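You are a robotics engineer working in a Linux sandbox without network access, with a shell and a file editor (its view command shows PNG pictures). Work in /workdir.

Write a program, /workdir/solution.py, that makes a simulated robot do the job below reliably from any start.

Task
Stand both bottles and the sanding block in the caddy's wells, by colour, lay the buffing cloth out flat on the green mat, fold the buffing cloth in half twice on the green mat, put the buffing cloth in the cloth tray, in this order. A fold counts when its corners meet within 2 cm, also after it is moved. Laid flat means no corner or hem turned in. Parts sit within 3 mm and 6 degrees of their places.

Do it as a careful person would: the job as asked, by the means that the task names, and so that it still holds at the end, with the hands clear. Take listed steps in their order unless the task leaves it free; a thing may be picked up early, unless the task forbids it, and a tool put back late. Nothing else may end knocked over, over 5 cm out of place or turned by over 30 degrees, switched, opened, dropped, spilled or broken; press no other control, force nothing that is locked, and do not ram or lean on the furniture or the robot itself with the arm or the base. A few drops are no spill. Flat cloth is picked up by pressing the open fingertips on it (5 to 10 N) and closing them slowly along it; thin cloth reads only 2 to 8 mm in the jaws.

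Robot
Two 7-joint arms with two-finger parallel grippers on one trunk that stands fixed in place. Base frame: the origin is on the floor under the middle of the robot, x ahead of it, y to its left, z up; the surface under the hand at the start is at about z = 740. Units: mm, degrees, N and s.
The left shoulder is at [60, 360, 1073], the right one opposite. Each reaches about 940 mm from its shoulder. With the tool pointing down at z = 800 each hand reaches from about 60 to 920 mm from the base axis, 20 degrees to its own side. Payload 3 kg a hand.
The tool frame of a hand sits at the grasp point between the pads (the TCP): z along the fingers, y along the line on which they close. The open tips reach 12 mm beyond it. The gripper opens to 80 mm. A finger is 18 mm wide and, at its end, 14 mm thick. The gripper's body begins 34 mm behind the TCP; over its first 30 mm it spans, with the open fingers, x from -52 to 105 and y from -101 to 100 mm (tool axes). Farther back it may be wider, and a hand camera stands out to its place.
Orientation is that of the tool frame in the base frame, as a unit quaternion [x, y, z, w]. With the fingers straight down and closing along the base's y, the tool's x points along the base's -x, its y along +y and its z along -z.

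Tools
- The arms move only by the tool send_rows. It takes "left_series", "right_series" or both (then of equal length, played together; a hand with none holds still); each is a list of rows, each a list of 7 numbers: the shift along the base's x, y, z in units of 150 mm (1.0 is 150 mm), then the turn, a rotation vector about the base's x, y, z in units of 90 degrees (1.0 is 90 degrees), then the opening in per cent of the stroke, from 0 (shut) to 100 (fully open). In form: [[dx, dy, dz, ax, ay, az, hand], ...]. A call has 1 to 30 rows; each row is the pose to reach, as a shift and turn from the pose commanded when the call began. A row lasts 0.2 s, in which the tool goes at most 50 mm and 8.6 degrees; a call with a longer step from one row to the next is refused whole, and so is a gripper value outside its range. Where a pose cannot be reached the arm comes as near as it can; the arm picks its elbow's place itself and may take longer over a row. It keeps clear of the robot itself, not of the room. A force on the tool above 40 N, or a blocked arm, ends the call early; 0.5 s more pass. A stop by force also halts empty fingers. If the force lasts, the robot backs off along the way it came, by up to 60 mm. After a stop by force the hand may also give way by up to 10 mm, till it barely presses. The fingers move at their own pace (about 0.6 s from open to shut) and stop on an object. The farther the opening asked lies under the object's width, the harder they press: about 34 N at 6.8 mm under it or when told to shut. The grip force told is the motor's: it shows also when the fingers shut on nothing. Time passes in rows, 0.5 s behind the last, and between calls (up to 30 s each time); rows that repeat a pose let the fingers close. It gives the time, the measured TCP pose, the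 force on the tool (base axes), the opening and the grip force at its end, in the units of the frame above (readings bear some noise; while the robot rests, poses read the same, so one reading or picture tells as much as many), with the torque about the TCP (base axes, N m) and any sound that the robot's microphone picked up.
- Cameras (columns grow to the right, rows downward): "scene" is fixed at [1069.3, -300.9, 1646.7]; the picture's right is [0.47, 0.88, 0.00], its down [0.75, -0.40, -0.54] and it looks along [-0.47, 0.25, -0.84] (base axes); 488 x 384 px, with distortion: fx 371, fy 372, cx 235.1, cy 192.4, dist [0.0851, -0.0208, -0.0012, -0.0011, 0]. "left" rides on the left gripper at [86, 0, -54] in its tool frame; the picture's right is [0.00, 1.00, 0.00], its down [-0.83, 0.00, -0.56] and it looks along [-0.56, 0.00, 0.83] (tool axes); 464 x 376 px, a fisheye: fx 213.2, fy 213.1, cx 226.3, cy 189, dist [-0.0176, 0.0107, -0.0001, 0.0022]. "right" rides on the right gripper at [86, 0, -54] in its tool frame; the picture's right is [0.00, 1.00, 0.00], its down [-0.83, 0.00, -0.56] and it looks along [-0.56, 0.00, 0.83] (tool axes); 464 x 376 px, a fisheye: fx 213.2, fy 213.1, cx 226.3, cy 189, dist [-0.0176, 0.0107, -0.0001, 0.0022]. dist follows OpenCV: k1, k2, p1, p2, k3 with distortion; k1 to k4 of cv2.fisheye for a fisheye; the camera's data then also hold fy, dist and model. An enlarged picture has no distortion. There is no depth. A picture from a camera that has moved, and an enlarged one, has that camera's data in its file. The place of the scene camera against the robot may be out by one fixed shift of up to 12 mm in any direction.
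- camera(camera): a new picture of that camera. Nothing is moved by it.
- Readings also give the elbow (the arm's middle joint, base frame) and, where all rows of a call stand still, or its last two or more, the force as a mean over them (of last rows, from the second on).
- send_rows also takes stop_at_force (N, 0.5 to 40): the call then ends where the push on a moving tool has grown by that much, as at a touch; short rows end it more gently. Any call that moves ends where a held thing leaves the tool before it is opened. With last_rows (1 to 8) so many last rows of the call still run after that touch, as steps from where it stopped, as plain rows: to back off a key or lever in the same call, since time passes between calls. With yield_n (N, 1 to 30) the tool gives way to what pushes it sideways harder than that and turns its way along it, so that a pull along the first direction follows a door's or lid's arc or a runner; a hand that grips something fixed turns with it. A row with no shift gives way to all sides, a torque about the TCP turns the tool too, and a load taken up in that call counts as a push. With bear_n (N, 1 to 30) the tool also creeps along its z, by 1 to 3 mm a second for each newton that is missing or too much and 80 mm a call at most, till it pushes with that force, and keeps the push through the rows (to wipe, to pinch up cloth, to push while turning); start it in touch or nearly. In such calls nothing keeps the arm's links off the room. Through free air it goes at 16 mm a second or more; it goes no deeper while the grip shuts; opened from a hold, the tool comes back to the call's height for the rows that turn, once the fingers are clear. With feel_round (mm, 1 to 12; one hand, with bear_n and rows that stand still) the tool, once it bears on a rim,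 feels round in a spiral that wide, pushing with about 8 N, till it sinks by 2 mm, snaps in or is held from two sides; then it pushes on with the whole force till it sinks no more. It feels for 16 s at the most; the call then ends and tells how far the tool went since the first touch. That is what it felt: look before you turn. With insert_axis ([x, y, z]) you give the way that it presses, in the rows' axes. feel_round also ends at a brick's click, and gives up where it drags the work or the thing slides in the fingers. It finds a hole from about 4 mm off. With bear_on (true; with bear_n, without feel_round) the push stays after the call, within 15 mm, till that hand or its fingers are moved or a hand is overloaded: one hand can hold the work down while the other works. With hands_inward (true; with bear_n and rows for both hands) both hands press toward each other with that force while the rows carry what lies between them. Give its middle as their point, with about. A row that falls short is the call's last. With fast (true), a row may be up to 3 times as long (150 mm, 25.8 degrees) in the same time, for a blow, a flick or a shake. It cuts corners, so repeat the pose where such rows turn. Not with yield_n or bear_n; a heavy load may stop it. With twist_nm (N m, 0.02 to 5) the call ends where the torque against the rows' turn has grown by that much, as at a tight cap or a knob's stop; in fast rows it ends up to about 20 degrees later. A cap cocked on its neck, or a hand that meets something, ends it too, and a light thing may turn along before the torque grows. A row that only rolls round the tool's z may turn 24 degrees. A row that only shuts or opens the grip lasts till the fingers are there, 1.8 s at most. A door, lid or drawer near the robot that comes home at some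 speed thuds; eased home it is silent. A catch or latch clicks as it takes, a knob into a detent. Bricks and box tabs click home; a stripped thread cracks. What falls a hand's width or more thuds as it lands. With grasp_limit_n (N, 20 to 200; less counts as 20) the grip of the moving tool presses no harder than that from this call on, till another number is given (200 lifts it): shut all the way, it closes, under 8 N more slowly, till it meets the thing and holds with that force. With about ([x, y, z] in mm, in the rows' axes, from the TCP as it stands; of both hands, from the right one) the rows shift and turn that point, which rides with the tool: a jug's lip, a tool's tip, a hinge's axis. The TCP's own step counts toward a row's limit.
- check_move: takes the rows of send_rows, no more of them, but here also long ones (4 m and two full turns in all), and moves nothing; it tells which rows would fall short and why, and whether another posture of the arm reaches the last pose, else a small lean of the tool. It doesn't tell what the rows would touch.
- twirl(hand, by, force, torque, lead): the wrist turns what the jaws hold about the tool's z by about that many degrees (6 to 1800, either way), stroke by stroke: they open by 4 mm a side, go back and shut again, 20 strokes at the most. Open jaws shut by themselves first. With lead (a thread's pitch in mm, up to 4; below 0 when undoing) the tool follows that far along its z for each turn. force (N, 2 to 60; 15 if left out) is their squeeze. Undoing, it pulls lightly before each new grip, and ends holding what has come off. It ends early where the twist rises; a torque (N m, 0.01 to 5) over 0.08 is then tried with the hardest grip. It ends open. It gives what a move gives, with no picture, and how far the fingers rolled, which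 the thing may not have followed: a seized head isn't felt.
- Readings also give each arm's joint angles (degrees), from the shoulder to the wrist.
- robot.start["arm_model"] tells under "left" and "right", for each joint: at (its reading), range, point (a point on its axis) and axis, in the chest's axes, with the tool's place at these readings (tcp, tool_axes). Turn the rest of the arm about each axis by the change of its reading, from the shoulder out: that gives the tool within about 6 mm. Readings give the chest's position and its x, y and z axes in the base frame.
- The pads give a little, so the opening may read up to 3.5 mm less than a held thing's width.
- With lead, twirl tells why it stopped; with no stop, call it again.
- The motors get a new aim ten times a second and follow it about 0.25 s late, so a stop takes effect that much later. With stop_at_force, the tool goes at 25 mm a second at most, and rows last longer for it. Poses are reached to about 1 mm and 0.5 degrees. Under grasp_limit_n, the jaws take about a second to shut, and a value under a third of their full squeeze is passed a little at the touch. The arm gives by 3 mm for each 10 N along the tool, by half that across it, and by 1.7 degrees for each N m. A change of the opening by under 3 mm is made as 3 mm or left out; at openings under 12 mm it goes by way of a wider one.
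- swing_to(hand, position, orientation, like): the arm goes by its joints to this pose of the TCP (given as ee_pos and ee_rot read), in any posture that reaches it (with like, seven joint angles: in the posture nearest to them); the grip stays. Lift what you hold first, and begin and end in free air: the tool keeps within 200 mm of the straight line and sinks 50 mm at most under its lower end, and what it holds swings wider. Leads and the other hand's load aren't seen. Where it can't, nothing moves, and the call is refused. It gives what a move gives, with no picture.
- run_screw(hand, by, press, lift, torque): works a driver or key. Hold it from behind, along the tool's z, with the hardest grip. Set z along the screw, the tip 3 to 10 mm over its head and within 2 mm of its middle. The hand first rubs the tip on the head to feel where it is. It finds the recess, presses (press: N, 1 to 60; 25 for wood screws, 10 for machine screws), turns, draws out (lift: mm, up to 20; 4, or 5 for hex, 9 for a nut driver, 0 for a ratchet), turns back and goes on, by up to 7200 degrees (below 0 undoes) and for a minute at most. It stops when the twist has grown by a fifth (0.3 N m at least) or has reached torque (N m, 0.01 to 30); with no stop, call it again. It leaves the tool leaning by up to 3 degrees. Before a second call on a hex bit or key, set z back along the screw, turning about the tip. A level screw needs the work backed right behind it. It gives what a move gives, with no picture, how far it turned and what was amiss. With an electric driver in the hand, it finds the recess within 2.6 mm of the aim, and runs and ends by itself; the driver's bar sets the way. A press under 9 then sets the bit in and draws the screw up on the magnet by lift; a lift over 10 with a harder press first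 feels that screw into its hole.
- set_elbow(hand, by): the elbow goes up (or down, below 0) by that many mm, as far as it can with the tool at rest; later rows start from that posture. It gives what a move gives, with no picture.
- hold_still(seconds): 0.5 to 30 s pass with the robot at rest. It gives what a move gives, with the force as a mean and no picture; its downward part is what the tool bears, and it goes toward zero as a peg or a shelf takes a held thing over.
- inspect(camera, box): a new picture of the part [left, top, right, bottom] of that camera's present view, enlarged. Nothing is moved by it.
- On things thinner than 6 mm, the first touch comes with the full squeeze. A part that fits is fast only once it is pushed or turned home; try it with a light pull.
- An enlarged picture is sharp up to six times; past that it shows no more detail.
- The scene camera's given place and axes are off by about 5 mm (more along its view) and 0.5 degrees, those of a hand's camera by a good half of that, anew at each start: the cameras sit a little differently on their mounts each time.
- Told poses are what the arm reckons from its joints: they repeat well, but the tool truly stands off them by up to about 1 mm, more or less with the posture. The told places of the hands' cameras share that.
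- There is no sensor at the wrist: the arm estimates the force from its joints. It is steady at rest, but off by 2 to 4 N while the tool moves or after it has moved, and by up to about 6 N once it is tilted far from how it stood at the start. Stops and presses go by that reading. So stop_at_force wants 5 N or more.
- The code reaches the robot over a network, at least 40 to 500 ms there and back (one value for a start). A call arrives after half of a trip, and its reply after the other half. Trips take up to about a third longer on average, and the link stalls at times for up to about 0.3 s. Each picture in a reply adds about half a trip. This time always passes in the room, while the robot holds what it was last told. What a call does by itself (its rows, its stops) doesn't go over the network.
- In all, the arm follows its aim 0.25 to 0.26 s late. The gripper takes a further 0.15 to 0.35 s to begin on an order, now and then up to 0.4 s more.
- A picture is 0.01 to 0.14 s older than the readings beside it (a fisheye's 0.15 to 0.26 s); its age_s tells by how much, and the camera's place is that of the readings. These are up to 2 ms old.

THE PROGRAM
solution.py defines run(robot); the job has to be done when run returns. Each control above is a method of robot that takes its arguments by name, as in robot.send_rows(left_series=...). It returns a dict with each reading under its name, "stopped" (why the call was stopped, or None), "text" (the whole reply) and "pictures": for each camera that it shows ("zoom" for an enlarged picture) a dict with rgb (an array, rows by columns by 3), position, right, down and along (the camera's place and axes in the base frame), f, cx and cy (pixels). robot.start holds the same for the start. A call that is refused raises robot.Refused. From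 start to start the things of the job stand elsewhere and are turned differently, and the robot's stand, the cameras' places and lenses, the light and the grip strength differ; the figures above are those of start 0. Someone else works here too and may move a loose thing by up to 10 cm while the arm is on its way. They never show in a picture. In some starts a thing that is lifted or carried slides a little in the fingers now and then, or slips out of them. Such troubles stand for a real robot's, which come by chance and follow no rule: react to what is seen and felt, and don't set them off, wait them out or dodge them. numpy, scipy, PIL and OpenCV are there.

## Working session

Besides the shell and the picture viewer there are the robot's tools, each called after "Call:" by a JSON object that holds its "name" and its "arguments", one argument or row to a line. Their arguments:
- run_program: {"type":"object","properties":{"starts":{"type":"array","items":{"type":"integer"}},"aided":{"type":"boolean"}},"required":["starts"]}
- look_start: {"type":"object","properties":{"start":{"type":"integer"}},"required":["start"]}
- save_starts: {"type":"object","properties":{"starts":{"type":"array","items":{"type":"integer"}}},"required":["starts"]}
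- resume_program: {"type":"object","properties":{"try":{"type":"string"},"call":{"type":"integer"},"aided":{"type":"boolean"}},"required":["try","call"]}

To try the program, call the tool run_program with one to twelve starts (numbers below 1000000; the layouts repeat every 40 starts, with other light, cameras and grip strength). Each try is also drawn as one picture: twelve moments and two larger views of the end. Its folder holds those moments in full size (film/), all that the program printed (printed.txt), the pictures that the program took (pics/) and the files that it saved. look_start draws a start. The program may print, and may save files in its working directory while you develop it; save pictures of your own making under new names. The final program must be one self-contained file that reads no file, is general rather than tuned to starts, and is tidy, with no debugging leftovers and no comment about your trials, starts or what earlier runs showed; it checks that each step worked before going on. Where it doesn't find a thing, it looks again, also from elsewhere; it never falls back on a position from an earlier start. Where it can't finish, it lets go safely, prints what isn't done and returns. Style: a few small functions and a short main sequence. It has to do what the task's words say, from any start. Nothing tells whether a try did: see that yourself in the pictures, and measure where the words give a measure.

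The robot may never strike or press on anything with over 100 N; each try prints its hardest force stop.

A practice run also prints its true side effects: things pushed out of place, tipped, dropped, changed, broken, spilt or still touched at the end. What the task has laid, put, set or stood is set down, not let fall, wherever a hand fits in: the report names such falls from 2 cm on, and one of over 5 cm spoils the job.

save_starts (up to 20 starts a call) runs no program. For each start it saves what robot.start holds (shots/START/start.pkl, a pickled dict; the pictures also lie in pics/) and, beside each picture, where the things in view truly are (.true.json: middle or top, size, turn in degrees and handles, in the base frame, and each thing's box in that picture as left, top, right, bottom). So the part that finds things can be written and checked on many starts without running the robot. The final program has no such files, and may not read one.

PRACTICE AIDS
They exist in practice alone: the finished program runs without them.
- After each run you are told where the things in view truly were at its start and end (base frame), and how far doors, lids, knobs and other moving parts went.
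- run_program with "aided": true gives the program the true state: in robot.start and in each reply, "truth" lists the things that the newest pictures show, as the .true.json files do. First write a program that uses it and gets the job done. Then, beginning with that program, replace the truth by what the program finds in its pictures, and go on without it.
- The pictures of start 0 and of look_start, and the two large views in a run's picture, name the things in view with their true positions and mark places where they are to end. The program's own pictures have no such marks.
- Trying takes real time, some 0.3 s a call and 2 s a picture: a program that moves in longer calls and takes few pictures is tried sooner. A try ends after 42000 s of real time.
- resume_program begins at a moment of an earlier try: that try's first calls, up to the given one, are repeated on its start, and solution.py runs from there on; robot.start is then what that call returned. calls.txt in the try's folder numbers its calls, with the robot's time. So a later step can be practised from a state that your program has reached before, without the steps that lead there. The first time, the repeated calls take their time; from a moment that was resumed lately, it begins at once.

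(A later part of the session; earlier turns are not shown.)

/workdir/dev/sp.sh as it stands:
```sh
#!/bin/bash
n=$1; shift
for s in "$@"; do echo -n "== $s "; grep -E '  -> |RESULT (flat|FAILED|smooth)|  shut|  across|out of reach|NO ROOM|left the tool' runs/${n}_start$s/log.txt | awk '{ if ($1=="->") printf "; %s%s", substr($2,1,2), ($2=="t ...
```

Call:
{"name": "run_program", "arguments": {
  "starts": [6,8,9,10,12,14,15,16,17,1,2,19],
  "aided": true
}}

```text
start 6: the program ran to its end; ended at 782 s after 306 calls; force stops 0; side effects: none; picture: runs/176_start6/film.png
truly, at the start (base frame, mm): polish bottle middle [523.0, 111.0, 790.0], turned 143.0 degrees; sealant bottle middle [874.0, 12.0, 786.0], turned 113.0 degrees; sanding block middle [604.0, 213.0, 763.0], turned -174.0 degrees; buffing cloth middle [796.0, -281.0, 759.0], its own corners [[747.0, -244.0, 743.0], [695.0, -300.0, 768.0], [840.0, -295.0, 743.0], [838.0, -186.0, 743.0]], 27% lying open; green mat top [748.0, -235.0, 742.0], turned -104.0 degrees; cloth tray top [692.0, -598.0, 744.0], turned -119.0 degrees; polishing caddy middle [744.0, 44.0, 754.0], turned -14.0 degrees; red test lead middle [787.0, 311.0, 742.0]; red plug middle [897.0, 259.0, 746.0], turned -104.0 degrees
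truly, at the end (base frame, mm): polish bottle middle [523.0, 111.0, 790.0], turned 143.0 degrees; sealant bottle middle [874.0, 12.0, 786.0], turned 113.0 degrees; sanding block middle [604.0, 213.0, 763.0], turned -174.0 degrees; buffing cloth middle [668.0, -291.0, 756.0], its own corners [[628.0, -205.0, 743.0], [585.0, -284.0, 743.0], [633.0, -179.0, 751.0], [703.0, -282.0, 768.0]], 25% lying open; green mat top [748.0, -235.0, 742.0], turned -104.0 degrees; cloth tray top [692.0, -598.0, 744.0], turned -119.0 degrees

start 8: the program ran to its end; ended at 564 s after 223 calls; force stops 0; side effects: none; picture: runs/176_start8/film.png
truly, at the start (base frame, mm): polish bottle middle [382.0, 305.0, 790.0], turned 10.0 degrees; sealant bottle middle [747.0, 486.0, 786.0], turned 31.0 degrees; sanding block middle [571.0, 453.0, 763.0], turned -23.0 degrees; buffing cloth middle [795.0, 211.0, 761.0], its own corners [[737.0, 230.0, 743.0], [708.0, 159.0, 754.0], [852.0, 227.0, 746.0], [837.0, 322.0, 754.0]], 24% lying open; green mat top [728.0, 127.0, 742.0], turned -80.0 degrees; cloth tray top [667.0, -244.0, 744.0], turned -74.0 degrees; polishing caddy middle [614.0, 381.0, 754.0], turned 10.0 degrees; red test lead middle [548.0, 644.0, 742.0]; red plug middle [670.0, 639.0, 746.0], turned -80.0 degrees
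truly, at the end (base frame, mm): polish bottle middle [382.0, 305.0, 790.0], turned 10.0 degrees; sealant bottle middle [747.0, 486.0, 786.0], turned 31.0 degrees; sanding block middle [571.0, 453.0, 763.0], turned -23.0 degrees; buffing cloth middle [727.0, 92.0, 744.0], its own corners [[606.0, -79.0, 743.0], [896.0, -26.0, 743.0], [845.0, 264.0, 743.0], [558.0, 206.0, 743.0]], 99% lying open; green mat top [728.0, 127.0, 742.0], turned -80.0 degrees; cloth tray top [667.0, -244.0, 744.0], turned -74.0 degrees

start 9: the program ran to its end; ended at 511 s after 182 calls; force stops 0; side effects: none; picture: runs/176_start9/film.png
truly, at the start (base frame, mm): polish bottle middle [442.0, 392.0, 790.0], turned 20.0 degrees; sealant bottle middle [742.0, 475.0, 786.0], turned -79.0 degrees; sanding block middle [531.0, 466.0, 763.0], turned 99.0 degrees; buffing cloth middle [697.0, 166.0, 764.0], its own corners [[642.0, 178.0, 743.0], [634.0, 95.0, 753.0], [737.0, 210.0, 743.0], [690.0, 285.0, 751.0]], 21% lying open; green mat top [695.0, 104.0, 742.0], turned -82.0 degrees; cloth tray top [690.0, -249.0, 744.0], turned -79.0 degrees; blue test lead middle [515.0, 725.0, 742.0]; red test lead middle [529.0, 626.0, 742.0]; cloth tray middle [690.0, -249.0, 752.0], turned -79.0 degrees; blue plug middle [629.0, 766.0, 746.0], turned -82.0 degrees; green plug middle [622.0, 816.0, 746.0], turned -82.0 degrees; blue plug middle [636.0, 717.0, 746.0], turned -82.0 degrees
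truly, at the end (base frame, mm): polish bottle middle [442.0, 392.0, 790.0], turned 20.0 degrees; sealant bottle middle [742.0, 475.0, 786.0], turned -79.0 degrees; sanding block middle [531.0, 466.0, 763.0], turned 99.0 degrees; buffing cloth middle [691.0, 95.0, 744.0], its own corners [[806.0, 268.0, 751.0], [861.0, -11.0, 743.0], [581.0, -78.0, 743.0], [532.0, 205.0, 757.0]], 98% lying open; green mat top [695.0, 104.0, 742.0], turned -82.0 degrees; cloth tray top [690.0, -249.0, 744.0], turned -79.0 degrees

start 10: the program ran to its end; ended at 752 s after 293 calls; force stops 1, the hardest at 40 N; side effects: none; picture: runs/176_start10/film.png
truly, at the start (base frame, mm): polish bottle middle [723.0, -358.0, 790.0], turned -23.0 degrees; sealant bottle middle [512.0, -224.0, 786.0], turned -68.0 degrees; sanding block middle [518.0, -330.0, 763.0], turned 68.0 degrees; buffing cloth middle [532.0, 72.0, 763.0], its own corners [[583.0, 62.0, 743.0], [606.0, 138.0, 762.0], [506.0, 39.0, 754.0], [528.0, -27.0, 746.0]], 21% lying open; green mat top [627.0, 96.0, 742.0], turned 87.0 degrees; cloth tray top [695.0, 418.0, 744.0], turned 85.0 degrees; polishing caddy middle [680.0, -178.0, 754.0], turned 177.0 degrees; red plug middle [568.0, -417.0, 746.0], turned 87.0 degrees; right lamp cluster middle [466.0, -481.0, 804.0], turned 87.0 degrees; red plug middle [565.0, -467.0, 746.0], turned 87.0 degrees; red test lead middle [685.0, -449.0, 742.0]; blue plug middle [562.0, -517.0, 746.0], turned 87.0 degrees; cloth tray middle [695.0, 418.0, 752.0], turned 85.0 degrees; blue test lead middle [679.0, -549.0, 742.0]; blue plug middle [559.0, -566.0, 746.0], turned 87.0 degrees; green plug middle [556.0, -616.0, 746.0], turned 87.0 degrees
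truly, at the end (base frame, mm): polish bottle middle [723.0, -358.0, 790.0], turned -23.0 degrees; sealant bottle middle [512.0, -224.0, 786.0], turned -68.0 degrees; sanding block middle [518.0, -330.0, 763.0], turned 68.0 degrees; buffing cloth middle [623.0, 92.0, 745.0], its own corners [[777.0, 223.0, 743.0], [751.0, -58.0, 749.0], [472.0, -40.0, 745.0], [494.0, 243.0, 749.0]], 94% lying open; green mat top [627.0, 96.0, 742.0], turned 87.0 degrees; cloth tray top [695.0, 418.0, 744.0], turned 85.0 degrees; right lamp cluster middle [466.0, -481.0, 804.0], turned 87.0 degrees; wiring chart middle [290.0, -675.0, 930.0], turned 87.0 degrees

start 12: the program ran to its end; ended at 582 s after 242 calls; force stops 0; side effects: none; picture: runs/176_start12/film.png
truly, at the start (base frame, mm): polish bottle middle [434.0, 390.0, 790.0], turned -80.0 degrees; sealant bottle middle [597.0, 360.0, 786.0], turned -23.0 degrees; sanding block middle [666.0, 415.0, 763.0], turned 30.0 degrees; buffing cloth middle [685.0, 35.0, 764.0], its own corners [[624.0, 109.0, 743.0], [599.0, 32.0, 760.0], [769.0, 46.0, 743.0], [734.0, 107.0, 764.0]], 22% lying open; green mat top [680.0, 2.0, 742.0], turned -88.0 degrees; cloth tray top [650.0, -344.0, 744.0], turned -91.0 degrees; cloth tray middle [650.0, -344.0, 752.0], turned -91.0 degrees; polishing caddy middle [600.0, 270.0, 754.0], turned 2.0 degrees; red test lead middle [570.0, 539.0, 742.0]
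truly, at the end (base frame, mm): polish bottle middle [434.0, 390.0, 790.0], turned -80.0 degrees; sealant bottle middle [597.0, 360.0, 786.0], turned -23.0 degrees; sanding block middle [666.0, 415.0, 763.0], turned 30.0 degrees; buffing cloth middle [672.0, -7.0, 744.0], its own corners [[525.0, 140.0, 750.0], [528.0, -155.0, 743.0], [804.0, -151.0, 743.0], [816.0, 138.0, 752.0]], 98% lying open; green mat top [680.0, 2.0, 742.0], turned -88.0 degrees; cloth tray top [650.0, -344.0, 744.0], turned -91.0 degrees

start 14: the program ran to its end; ended at 517 s after 204 calls; force stops 1, the hardest at 49 N; side effects: none; picture: runs/176_start14/film.png
truly, at the start (base frame, mm): polish bottle middle [871.0, -199.0, 790.0], turned -47.0 degrees; sealant bottle middle [648.0, -206.0, 786.0], turned 137.0 degrees; sanding block middle [717.0, -303.0, 763.0], turned -109.0 degrees; buffing cloth middle [632.0, 199.0, 761.0], its own corners [[674.0, 166.0, 743.0], [711.0, 243.0, 762.0], [582.0, 173.0, 743.0], [610.0, 106.0, 743.0]], 22% lying open; green mat top [709.0, 166.0, 742.0], turned 81.0 degrees; cloth tray top [820.0, 501.0, 744.0], turned 94.0 degrees; red plug middle [605.0, -339.0, 746.0], turned 81.0 degrees; right lamp cluster middle [498.0, -394.0, 804.0], turned 81.0 degrees; red plug middle [598.0, -388.0, 746.0], turned 81.0 degrees; red test lead middle [719.0, -382.0, 742.0]; polishing caddy middle [738.0, -111.0, 754.0], turned 171.0 degrees; blue plug middle [590.0, -438.0, 746.0], turned 81.0 degrees; blue test lead middle [704.0, -481.0, 742.0]; blue plug middle [583.0, -487.0, 746.0], turned 81.0 degrees; green plug middle [575.0, -537.0, 746.0], turned 81.0 degrees; breakout box middle [458.0, -595.0, 786.0], turned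 81.0 degrees
truly, at the end (base frame, mm): polish bottle middle [871.0, -199.0, 790.0], turned -47.0 degrees; sealant bottle middle [648.0, -206.0, 786.0], turned 137.0 degrees; sanding block middle [717.0, -303.0, 763.0], turned -109.0 degrees; buffing cloth middle [717.0, 151.0, 744.0], its own corners [[597.0, 320.0, 753.0], [880.0, 268.0, 756.0], [839.0, -15.0, 743.0], [552.0, 44.0, 757.0]], 97% lying open; green mat top [709.0, 166.0, 742.0], turned 81.0 degrees; cloth tray top [820.0, 501.0, 744.0], turned 94.0 degrees; wiring chart middle [305.0, -572.0, 930.0], turned 81.0 degrees; right lamp cluster middle [498.0, -394.0, 804.0], turned 81.0 degrees; breakout box middle [458.0, -595.0, 786.0], turned 81.0 degrees

start 15: the program ran to its end; ended at 623 s after 224 calls; force stops 0; side effects: none; picture: runs/176_start15/film.png
truly, at the start (base frame, mm): polish bottle middle [963.0, -307.0, 790.0], turned 12.0 degrees; sealant bottle middle [617.0, -353.0, 786.0], turned -155.0 degrees; sanding block middle [695.0, -257.0, 763.0], turned -53.0 degrees; buffing cloth middle [751.0, 13.0, 763.0], its own corners [[817.0, -12.0, 743.0], [830.0, 68.0, 770.0], [699.0, -29.0, 749.0], [746.0, -82.0, 745.0]], 22% lying open; green mat top [724.0, 32.0, 742.0], turned 98.0 degrees; cloth tray top [680.0, 388.0, 744.0], turned 114.0 degrees; cloth tray middle [680.0, 388.0, 752.0], turned 114.0 degrees; right lamp cluster middle [679.0, -565.0, 804.0], turned 98.0 degrees; red plug middle [767.0, -482.0, 746.0], turned 98.0 degrees; polishing caddy middle [830.0, -226.0, 754.0], turned -172.0 degrees; red plug middle [773.0, -532.0, 746.0], turned 98.0 degrees
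truly, at the end (base frame, mm): polish bottle middle [963.0, -307.0, 790.0], turned 12.0 degrees; sealant bottle middle [617.0, -353.0, 786.0], turned -155.0 degrees; sanding block middle [695.0, -257.0, 763.0], turned -53.0 degrees; buffing cloth middle [725.0, 43.0, 744.0], its own corners [[566.0, 174.0, 743.0], [852.0, 203.0, 743.0], [885.0, -89.0, 751.0], [596.0, -120.0, 743.0]], 99% lying open; green mat top [724.0, 32.0, 742.0], turned 98.0 degrees; cloth tray top [680.0, 388.0, 744.0], turned 114.0 degrees

start 16: the program ran to its end; ended at 642 s after 224 calls; force stops 0; side effects: none; picture: runs/176_start16/film.png
truly, at the start (base frame, mm): polish bottle middle [577.0, 442.0, 790.0], turned 43.0 degrees; sealant bottle middle [776.0, 553.0, 786.0], turned -138.0 degrees; sanding block middle [706.0, 540.0, 763.0], turned -161.0 degrees; buffing cloth middle [726.0, 51.0, 761.0], its own corners [[687.0, 90.0, 743.0], [637.0, 21.0, 757.0], [748.0, 90.0, 748.0], [761.0, 142.0, 745.0]], 20% lying open; green mat top [739.0, 107.0, 742.0], turned -79.0 degrees; cloth tray top [715.0, -262.0, 744.0], turned -65.0 degrees; blue test lead middle [530.0, 719.0, 742.0]; red test lead middle [549.0, 621.0, 742.0]
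truly, at the end (base frame, mm): polish bottle middle [577.0, 442.0, 790.0], turned 43.0 degrees; sealant bottle middle [776.0, 553.0, 786.0], turned -138.0 degrees; sanding block middle [706.0, 540.0, 763.0], turned -161.0 degrees; buffing cloth middle [719.0, 64.0, 744.0], its own corners [[548.0, 176.0, 743.0], [598.0, -96.0, 743.0], [892.0, -50.0, 743.0], [837.0, 236.0, 743.0]], 99% lying open; green mat top [739.0, 107.0, 742.0], turned -79.0 degrees; cloth tray top [715.0, -262.0, 744.0], turned -65.0 degrees

start 17: the program ran to its end; ended at 603 s after 248 calls; force stops 0; side effects: none; picture: runs/176_start17/film.png
truly, at the start (base frame, mm): polish bottle middle [415.0, 230.0, 790.0], turned 165.0 degrees; sealant bottle middle [756.0, 223.0, 786.0], turned -2.0 degrees; sanding block middle [703.0, 303.0, 763.0], turned -20.0 degrees; buffing cloth middle [708.0, -158.0, 763.0], its own corners [[641.0, -127.0, 743.0], [624.0, -213.0, 756.0], [750.0, -129.0, 743.0], [723.0, -56.0, 744.0]], 23% lying open; green mat top [688.0, -132.0, 742.0], turned -95.0 degrees; cloth tray top [635.0, -473.0, 744.0], turned -107.0 degrees; cloth tray middle [635.0, -473.0, 752.0], turned -107.0 degrees; polishing caddy middle [640.0, 143.0, 754.0], turned -5.0 degrees; red test lead middle [641.0, 414.0, 742.0]; red plug middle [757.0, 379.0, 746.0], turned -95.0 degrees; red plug middle [761.0, 429.0, 746.0], turned -95.0 degrees; blue test lead middle [648.0, 513.0, 742.0]; right lamp cluster middle [860.0, 441.0, 804.0], turned -95.0 degrees
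truly, at the end (base frame, mm): polish bottle middle [415.0, 230.0, 790.0], turned 165.0 degrees; sealant bottle middle [756.0, 223.0, 786.0], turned -2.0 degrees; sanding block middle [703.0, 303.0, 763.0], turned -20.0 degrees; buffing cloth middle [683.0, -140.0, 744.0], its own corners [[555.0, 16.0, 744.0], [522.0, -263.0, 743.0], [816.0, -302.0, 743.0], [824.0, -29.0, 743.0]], 96% lying open; green mat top [688.0, -132.0, 742.0], turned -95.0 degrees; cloth tray top [635.0, -473.0, 744.0], turned -107.0 degrees

start 1: the program ran to its end; ended at 607 s after 263 calls; force stops 0; side effects: none; picture: runs/176_start1/film.png
truly, at the start (base frame, mm): polish bottle middle [469.0, 362.0, 790.0], turned 165.0 degrees; sealant bottle middle [713.0, 391.0, 786.0], turned 54.0 degrees; sanding block middle [623.0, 385.0, 763.0], turned 14.0 degrees; buffing cloth middle [671.0, 64.0, 763.0], its own corners [[608.0, 93.0, 746.0], [598.0, 2.0, 760.0], [724.0, 95.0, 743.0], [688.0, 166.0, 743.0]], 23% lying open; green mat top [676.0, 40.0, 742.0], turned -90.0 degrees; cloth tray top [654.0, -304.0, 744.0], turned -99.0 degrees; blue test lead middle [590.0, 681.0, 742.0]; cloth tray middle [654.0, -304.0, 752.0], turned -99.0 degrees; red test lead middle [590.0, 581.0, 742.0]
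truly, at the end (base frame, mm): polish bottle middle [469.0, 362.0, 790.0], turned 165.0 degrees; sealant bottle middle [713.0, 391.0, 786.0], turned 54.0 degrees; sanding block middle [623.0, 385.0, 763.0], turned 14.0 degrees; buffing cloth middle [672.0, 44.0, 743.0], its own corners [[526.0, 190.0, 743.0], [818.0, 182.0, 755.0], [820.0, -97.0, 746.0], [524.0, -106.0, 743.0]], 99% lying open; green mat top [676.0, 40.0, 742.0], turned -90.0 degrees; cloth tray top [654.0, -304.0, 744.0], turned -99.0 degrees

start 2: the program ran to its end; ended at 605 s after 234 calls; force stops 0; side effects: none; picture: runs/176_start2/film.png
truly, at the start (base frame, mm): polish bottle middle [721.0, -370.0, 790.0], turned 135.0 degrees; sealant bottle middle [567.0, -362.0, 786.0], turned -12.0 degrees; sanding block middle [612.0, -292.0, 763.0], turned 175.0 degrees; buffing cloth middle [644.0, 59.0, 766.0], its own corners [[698.0, 51.0, 743.0], [709.0, 137.0, 757.0], [622.0, 4.0, 762.0], [640.0, -50.0, 743.0]], 21% lying open; green mat top [634.0, 75.0, 742.0], turned 92.0 degrees; cloth tray top [601.0, 428.0, 744.0], turned 91.0 degrees; right lamp cluster middle [525.0, -514.0, 804.0], turned 92.0 degrees; red plug middle [621.0, -441.0, 746.0], turned 92.0 degrees; cloth tray middle [601.0, 428.0, 752.0], turned 91.0 degrees; polishing caddy middle [711.0, -193.0, 754.0], turned -178.0 degrees; red plug middle [622.0, -491.0, 746.0], turned 92.0 degrees; blue plug middle [623.0, -541.0, 746.0], turned 92.0 degrees; red test lead middle [740.0, -463.0, 742.0]
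truly, at the end (base frame, mm): polish bottle middle [721.0, -370.0, 790.0], turned 135.0 degrees; sealant bottle middle [567.0, -362.0, 786.0], turned -12.0 degrees; sanding block middle [612.0, -292.0, 763.0], turned 175.0 degrees; buffing cloth middle [616.0, 63.0, 743.0], its own corners [[750.0, 217.0, 743.0], [773.0, -68.0, 743.0], [480.0, -97.0, 743.0], [465.0, 195.0, 751.0]], 99% lying open; green mat top [634.0, 75.0, 742.0], turned 92.0 degrees; cloth tray top [601.0, 428.0, 744.0], turned 91.0 degrees; right lamp cluster middle [525.0, -514.0, 804.0], turned 92.0 degrees; wiring chart middle [367.0, -723.0, 930.0], turned 92.0 degrees

start 19: the program ran to its end; ended at 535 s after 238 calls; force stops 0; side effects: none; picture: runs/176_start19/film.png
truly, at the start (base frame, mm): polish bottle middle [782.0, -337.0, 790.0], turned -44.0 degrees; sealant bottle middle [570.0, -417.0, 786.0], turned 25.0 degrees; sanding block middle [668.0, -325.0, 763.0], turned -177.0 degrees; buffing cloth middle [602.0, 72.0, 761.0], its own corners [[646.0, 25.0, 743.0], [697.0, 83.0, 753.0], [543.0, 54.0, 743.0], [544.0, -17.0, 744.0]], 23% lying open; green mat top [613.0, 19.0, 742.0], turned 89.0 degrees; cloth tray top [669.0, 390.0, 744.0], turned 82.0 degrees; cloth tray middle [669.0, 390.0, 752.0], turned 82.0 degrees; polishing caddy middle [678.0, -252.0, 754.0], turned 179.0 degrees; right lamp cluster middle [476.0, -564.0, 804.0], turned 89.0 degrees; red plug middle [575.0, -496.0, 746.0], turned 89.0 degrees
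truly, at the end (base frame, mm): polish bottle middle [782.0, -337.0, 790.0], turned -44.0 degrees; sealant bottle middle [570.0, -417.0, 786.0], turned 25.0 degrees; sanding block middle [668.0, -325.0, 763.0], turned -177.0 degrees; buffing cloth middle [606.0, 15.0, 744.0], its own corners [[462.0, 167.0, 743.0], [754.0, 153.0, 743.0], [748.0, -130.0, 743.0], [455.0, -130.0, 743.0]], 100% lying open; green mat top [613.0, 19.0, 742.0], turned 89.0 degrees; cloth tray top [669.0, 390.0, 744.0], turned 82.0 degrees; right lamp cluster middle [476.0, -564.0, 804.0], turned 89.0 degrees
```

```bash
cd /workdir; dev/sp.sh 176 6 8 9 10 12 14 15 16 17 1 2 19; grep -h 'RESULT jam' runs/176*/log.txt | cut -c12- | tr '\n' ';'
```

```text
== 6 ; ti.; ti.; sl189w147(1.7 11.8); SQ25w208[915/91][915/91][980/97]<flat>[978/97][955/94][980/97]<flat>[980/97][980/97][983/98]<flat>[987/98][988/98][991/99]<flat>[991/99][992/99][992/99]<flat>[991/99][993/99][993/99][993/99]; ti.L; ti.; sl311w187R; ti.; ti. X; ti.L; ti.(0.0)<FAILED>
== 8 ; ti.; sl324w102; ti.L; sl279w97; SQ42w195[962/95][971/96]R[996/98]<flat>[000/98][000/98][000/98]<flat>[000/98][000/98][000/98]<flat>[001/98][993/98][993/98]<flat>[993/98][993/98][993/98]<flat>[992/98][992/98][992/98]<flat>[992/98][992/98][992/98]<flat>[992/98][992/98][992/98]<flat>[992/98][992/98]R[002/99]<flat>[001/99][001/99][001/99]<flat>[002/99][002/99][002/99]<flat>[000/99][000/99][000/99]<flat>[000/99][000/99][000/99]<flat>[000/99][000/99][000/99]<flat>[001/99][001/99][001/99]<flat>[001/99][001/99][001/99]<flat>[003/99][003/99][003/99]<flat>[000/99][000/99][000/99]<flat>[000/99][000/99][000/99]<flat>[000/99][000/99][000/99]<flat>[000/99][000/99][000/99]<flat>[000/99][000/99][000/99]<flat>[002/99][002/99][002/99]<flat>[001/99][001/99][001/99]<flat>[001/99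][001/99][001/99]<flat>[001/99][001/99][001/99]<flat>[001/99][001/99][001/99]<flat>[001/99][001/99][001/99]<flat>[001/99][001/99][001/99]<flat>[001/99][001/99][001/99]<flat>[001/99][001/99][001/99]<flat>[999/99][999/99][999/99]<flat>
== 9 ; ti. X; ti.; ti. X; ti.; ti.; sl225w187; SQ30w192[976/96][969/94][993/98]<flat>[992/98][995/98][995/98]<flat>
== 10 ; ti.; ti.; sl248w263; ti.(8.1) X; ti.; ti.; ti.; sl298w87; ti.; sl266w117; sl179w242[990/99][993/99][993/99][993/99]; SQ12w210[981/97][965/95][956/94]<FAILED>
== 12 ; ti.; ti.; sl246w82; sl135w202[962/95]; SQ56w212[976/96][980/96][975/96]<flat>[978/96][978/96][988/99]<flat>[989/99][989/99][988/99]<flat>[989/99][989/99][993/98]<flat>[991/98][991/98][995/97]<flat>[991/97][991/97][993/97]<flat>[990/97][990/97][994/98]<flat>
== 14 ; ti.; ti.; ti. X; ti.; ti. X; ti.; ti.; sl274w192; sl151w172[829/81]; SQ125w196[978/95][968/94][997/97]<flat>
== 15 ; ti.; ti.L; sl264w112; SQ91w201[979/97][979/97][983/97][984/97]; tu81w214[977/95][973/94][000/98]<flat>[004/98][998/98][998/98]<flat>[997/98][997/98][997/98]<flat>[998/98][998/98][998/98]<flat>[997/98][997/98][997/98]<flat>[998/98][000/98][000/98]<flat>[000/98][994/98][011/99]<flat>
== 16 ; ti.; ti.L; sl242w186[937/93][941/93][958/96][958/96]; SQ99w203[954/95][954/95][975/98]<flat>[976/98][984/98][984/98]<flat>[983/98][986/99][986/99]<flat>[985/99][989/0][989/0]<flat>[988/0][991/99][991/99]<flat>
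== 17 ; ti.; ti.L; sl150w168; SQ61w203[975/96][965/95][990/97]<flat>[990/97][985/97][993/98]<flat>[995/98][984/97][995/98]<flat>[997/98][995/98][995/98]<flat>[987/98][991/98][991/98]<flat>[988/98][984/98][984/98]<flat>[989/98][989/98][989/98]<flat>[990/98][994/98][994/98]<flat>[989/98][977/96][977/96]<flat>
== 1 ; ti.; sl224w87(9.0 2.8); SQ69w198[990/97][981/97][002/99][002/99]<flat>[002/99][002/99][002/99]<flat>[001/99][002/99][002/99]<flat>[001/99][001/99][001/99]<flat>[002/99][001/99][001/99]<flat>[001/99][001/99][001/99]<flat>[002/99][002/99][002/99]<flat>[002/99][002/99][002/99]<flat>[002/99][002/99][002/99]<flat>[003/99][003/99][003/99]<flat>[003/99][003/99][003/99]<flat>[001/99][001/99][001/99]<flat>[004/99][004/99][004/99]<flat>[003/99][003/99][003/99]<flat>[002/99][002/99][002/99]<flat>[001/99][001/99][001/99]<flat>[001/99][001/99][001/99]<flat>[002/99][002/99][002/99]<flat>[003/99][005/99][005/99]<flat>[005/99][005/99][005/99]<flat>[005/99][005/99][005/99]<flat>[005/99][005/99][005/99]<flat>[004/99][004/99][004/99]<flat>[005/99][005/99][005/99]<flat>[004/99][004/99][004/99]<flat>[006/99][004/99][004/99]<flat>[005/99][004/99][004/99]<flat>[005/99][003/99][003/99]<flat>[006/99][005/99][005/99]<flat>[005/99][009/99][009/99]<flat>
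== 2 ; ti.L(10.1); SQ146w204L(10.4 2.6)[856/82][853/83][922/91][915/9]; tu56w208[007/99][991/97][005/99]<flat>[005/99][008/99][008/99]<flat>[006/99][006/99][006/99]<flat>
== 19 ; ti.; ti.L; sl244w93; SQ26w209[980/97][975/98][996/0]<flat>[996/0][985/98][998/0]<flat>[999/0][992/0][992/0]<flat>[992/0][992/0][992/0]<flat>[990/0][990/0][990/0]<flat>[991/0][991/0][991/0]<flat>[992/0][992/0][992/0]<flat>[992/0][992/0][992/0]<flat>[991/0][991/0][991/0]<flat>[992/0][992/0][992/0]<flat>[991/0][991/0][991/0]<flat>[990/0][990/0][990/0]<flat>[992/0][992/0][992/0]<flat>[990/0][990/0][990/0]<flat>[992/0][992/0][992/0]<flat>[992/0][992/0][992/0]<flat>[993/0][993/0][993/0]<flat>[992/0][992/0][992/0]<flat>[992/0][992/0][992/0]<flat>[992/0][992/0][992/0]<flat>[990/0][990/0][990/0]<flat>[992/0][992/0][992/0]<flat>[991/0][991/0][991/0]<flat>[991/0][991/0][991/0]<flat>[993/0][993/0][993/0]<flat>[993/0][993/0][993/0]<flat>[990/0][990/0][990/0]<flat>[991/0][991/0][991/0]<flat>[992/0][992/0][992/0]<flat>[992/0][992/0][992/0]<flat>[991/0][991/0][991/0]<flat>[991/0][991/0][991/0]<flat>[993/0][993/0][993/0]<flat>[991/0][991/0][991/0]<flat>[992/0][992/0][992/0]<flat>[991/0][991/0][991/0]<flat>[992/0][992/0][992/0]<flat>[991/0][991/0][991/0]<flat>
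9.2 24.0 9.0;11.3 30.6 8.1;10.0 25.4 7.2;10.9 23.1 10.1;10.7 22.0 10.4;10.6 25.1 11.8;
```

```bash
cd /workdir; ls; wc -l src/*; cat dev/q.py dev/k8.py dev/b.sh
```

```text
dev
old
pics
runs
shots
solution.py
src
src_bak116
src_bak123
src_bak151
src_bak162
src_bak170
start0
   292 src/a_core.py
   186 src/b_see.py
   212 src/c1_partsee.py
   204 src/c2_parts.py
   165 src/d1_clothsee.py
    80 src/d2_stack.py
   218 src/e_hold.py
   261 src/f_spread.py
   275 src/g_fold.py
    51 src/h_main.py
  1944 total

def begin(robot,m=None):
    robot=Spy(robot); rig=Rig(robot); robot.rig=rig
    t=truth(robot.start,'green mat'); mat=Rect(t['top'],wrap(t['yaw'],90),MAT_SIZE); rig.mat_dbg=(mat.centre,mat.angle,mat.size)
    t=truth(robot.start,'cloth tray','top'); rig.tray=Rect(t['top'],t['yaw'],(210,210)); robot.keep(robot.start); rig.obstacles=fake_obstacles(rig,mat,rig.tray)
    return rig,mat
def fake_obstacles(rig,mat,tray):
    T=rig.robot.T; parts=make_parts(); sd=-np.sign(mat.local(tray.centre)[1]); caddy=np.array([*mat.at(-70*sd,270*sd),BENCH,mat.angle+90+90*sd])
    P=[put(p.shape.skin,p.seat(caddy)) for p in parts]+[put(p.shape.skin,[*T[p.name]['centre'][:2],BENCH,T[p.name]['yaw']]) for p in parts if p.name in T]
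    P.append([[*tray.at(*p),TRAY_RIM] for t in np.linspace(-105,105,15) for e in (-105,105) for p in ((t,e),(e,t))])
    return np.vstack(P)
def state(rig,mat,name,xy=None,half=200):
    v=see_cloth(rig,mat,mat.at(-50,0) if xy is None else xy,half); dbg(rig,name,v); return Quad(v.outline)
def dbg_side(rig,xy,half=90):
    hand=nearer_hand(xy); _n[0]+=1; cv2.imwrite(f'd{_n[0]:02d}_s.png',picture(rig,hand,put(box_body(2*half,2*half,0,25),[*xy,MAT,0]))['rgb'][::-1,::-1,::-1])
def stack(rig,e,o):
    C=corners(rig)[rig.order]; return ' '.join(f'{(c-C[0])[:2]@e:.0f},{(c-C[0])[:2]@o:.0f},{c[2]-C[0][2]:.0f}' for c in C[1:])+f' => {spread_of(rig)}'
def dbg_stack(rig,cams,corner,inward,floor,found):
    _n[0]+=1; C=corners(rig); side=rig.side; e,o=(way(heading(-inward)+s*side*45) for s in (1,-1))
    near=np.linalg.norm(C[:,:2]-corner,axis=1)<130; kind='tray' if floor>MAT else 'square' if near.sum()>2 else 'strip'
    if kind=='strip':
        e,o=(e,o) if o[0]<e[0] else (-o,e); top=list(rig.top); low=[i for i in range(4) if i not in top]; f=lambda i:C[i,:2]@e
        rig.order=[max(low,key=f),max(top,key=f),min(top,key=f),min(low,key=f)]
    O=rig.order; ids=O if kind!='strip' else O[:2] if near[O[0]] else O[:1:-1]; base=C[ids[0]]
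    F=lambda c:f'{(c-base)[:2]@e:.0f},{(c-base)[:2]@o:.0f},{c[2]-base[2]:.0f}'
    pickle.dump(dict(cams=cams,cam=cams[1],c=corner,inward=inward,C=C,order=O,ids=ids,floor=floor,e=e,o=o),open(f'c{_n[0]:03d}_{kind}.pkl','wb'))
    log('RESULT',kind+('' if kind!='strip' else 'B' if ids[0]==O[0] else 'A'),' '.join(F(C[i]) for i in ids[1:]),'=%d/%d'%spread_of(rig) if kind!='strip' else '','| given',F(np.r_[corner,base[2]])[:-2],'seen',' '.join(f'{F(t)}({100*s:.0f})' for s,t in found[::-1]),'@',rig.robot.calls)
def cycle(rig,mat,tray,sheet):
    side=rig.side=int(np.sign(mat.local(tray.centre)[1])); rig.top=np.argsort(corners(rig)[:,0])[:2]
    ends=fold_once(rig,mat,sheet,side); rig.open_corner=ends[1][0,:2]
    square,lead=fold_again(rig,mat,ends); rig.open_corner=tray.at(-70,-70*side)
    stow(rig,mat,tray,square,lead); log('RESULT DONE',spread_of(rig))
BUDGET=2600
class TimeUp(Failed): pass
def dbg_flat(rig,mat,sheet,side):
    rig.side=side; rig.top=np.argsort(corners(rig)[:,:2]@(sheet.middles[1]-sheet.middles[3]))[:2]
    log('RESULT flat',np.round(sheet.spans),round(sheet.blunt),round(sheet.ragged),rig.truth_cloth['lies_open'],rig.truth_cloth['top_z'],'call',rig.robot.calls,'real',round(time.time()-_T0))
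def dbg_done(rig):
    log('RESULT DONE',spread_of(rig),'real',round(time.time()-_T0))
def dbg_failed(rig,problem):
    log('RESULT FAILED',problem,'real',round(time.time()-_T0))
    if time.time()-_T0>BUDGET: raise Failed('time')
def dbg_ridge(rig,mat,strip,away): log('RESULT ridge @',rig.robot.calls)
def dbg_clamp(rig,away):
    snap(rig,min(HANDS,key=lambda h:rig.pos(h)[:2]@away),'clamp',45); log('RESULT clamp',[rig.opening(h) for h in HANDS],'@',rig.robot.calls)
def dbg_smooth(rig,view,quad):
    if time.time()-_T0>BUDGET+1300: raise Failed('time')
    if quad.matches(CLOTH - 6, CLOTH - 6, 32): log('RESULT smooth',len(flaws(view,quad)),f'curl {view.curls().max():.2f} area {view.area/CLOTH**2:.3f}',round(quad.blunt),round(quad.ragged),rig.truth_cloth['lies_open'],rig.truth_cloth['top_z'],f'd{_n[0]}','@',rig.robot.calls)
def dbg_end(rig,hand,e,name):
    snap(rig,hand,name,70); o=left_of(e)*np.sign(e[1]); log('RESULT',name,stack(rig,e,o).split(' =>')[0]+('' if name not in('spine','laid') else f' w{rig.opening(hand)}'))
def dbg_tips(rig,view,tips):
    _n[0]+=1; p=view.plan; im=p.rgb[:,:,::-1].copy(); px=lambda k:tuple(((np.array(k[:2])-p.origin)/p.grain).astype(int).tolist())
    for i,c in zip(rig.order,((0,0,255),(0,255,255),(255,128,0),(255,0,255))): cv2.circle(im,px(corners(rig)[i]),2,c,1)
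    for t in tips: cv2.drawMarker(im,px(t),(255,255,255),0,5)
    cv2.imwrite(f'd{_n[0]:02d}_tips.png',im[50:-50,50:-50])
def dbg_think(rig,c,shift):
    C=corners(rig)[rig.order[::-1]]; E=(c-C)[:,:2]; E=E-np.median(E,0)
    log('RESULT think',f'{apart(c[:,:2]):.0f}/{apart(c):.0f}',' '.join(f'e{"tshb"[i]}{norm(E[i]):.0f}' for i in range(4) if norm(E[i])>6))
def dbg_look(rig,e,name):
    rig.robot.camera(camera='scene'); o=left_of(e)*np.sign(e[1]); log('RESULT',name,stack(rig,e,o).split(' =>')[0])
def require(c,p):
    if not c and ('apart' in p or 'turned in' in p): log('RESULT WOULD FAIL',p)
    elif not c: raise Failed(p)
#!/bin/bash
cd /workdir; cat $(ls src/[a-y]*.py) dev/dbg.py "$@" > solution.py; python3 -c "import solution"
```

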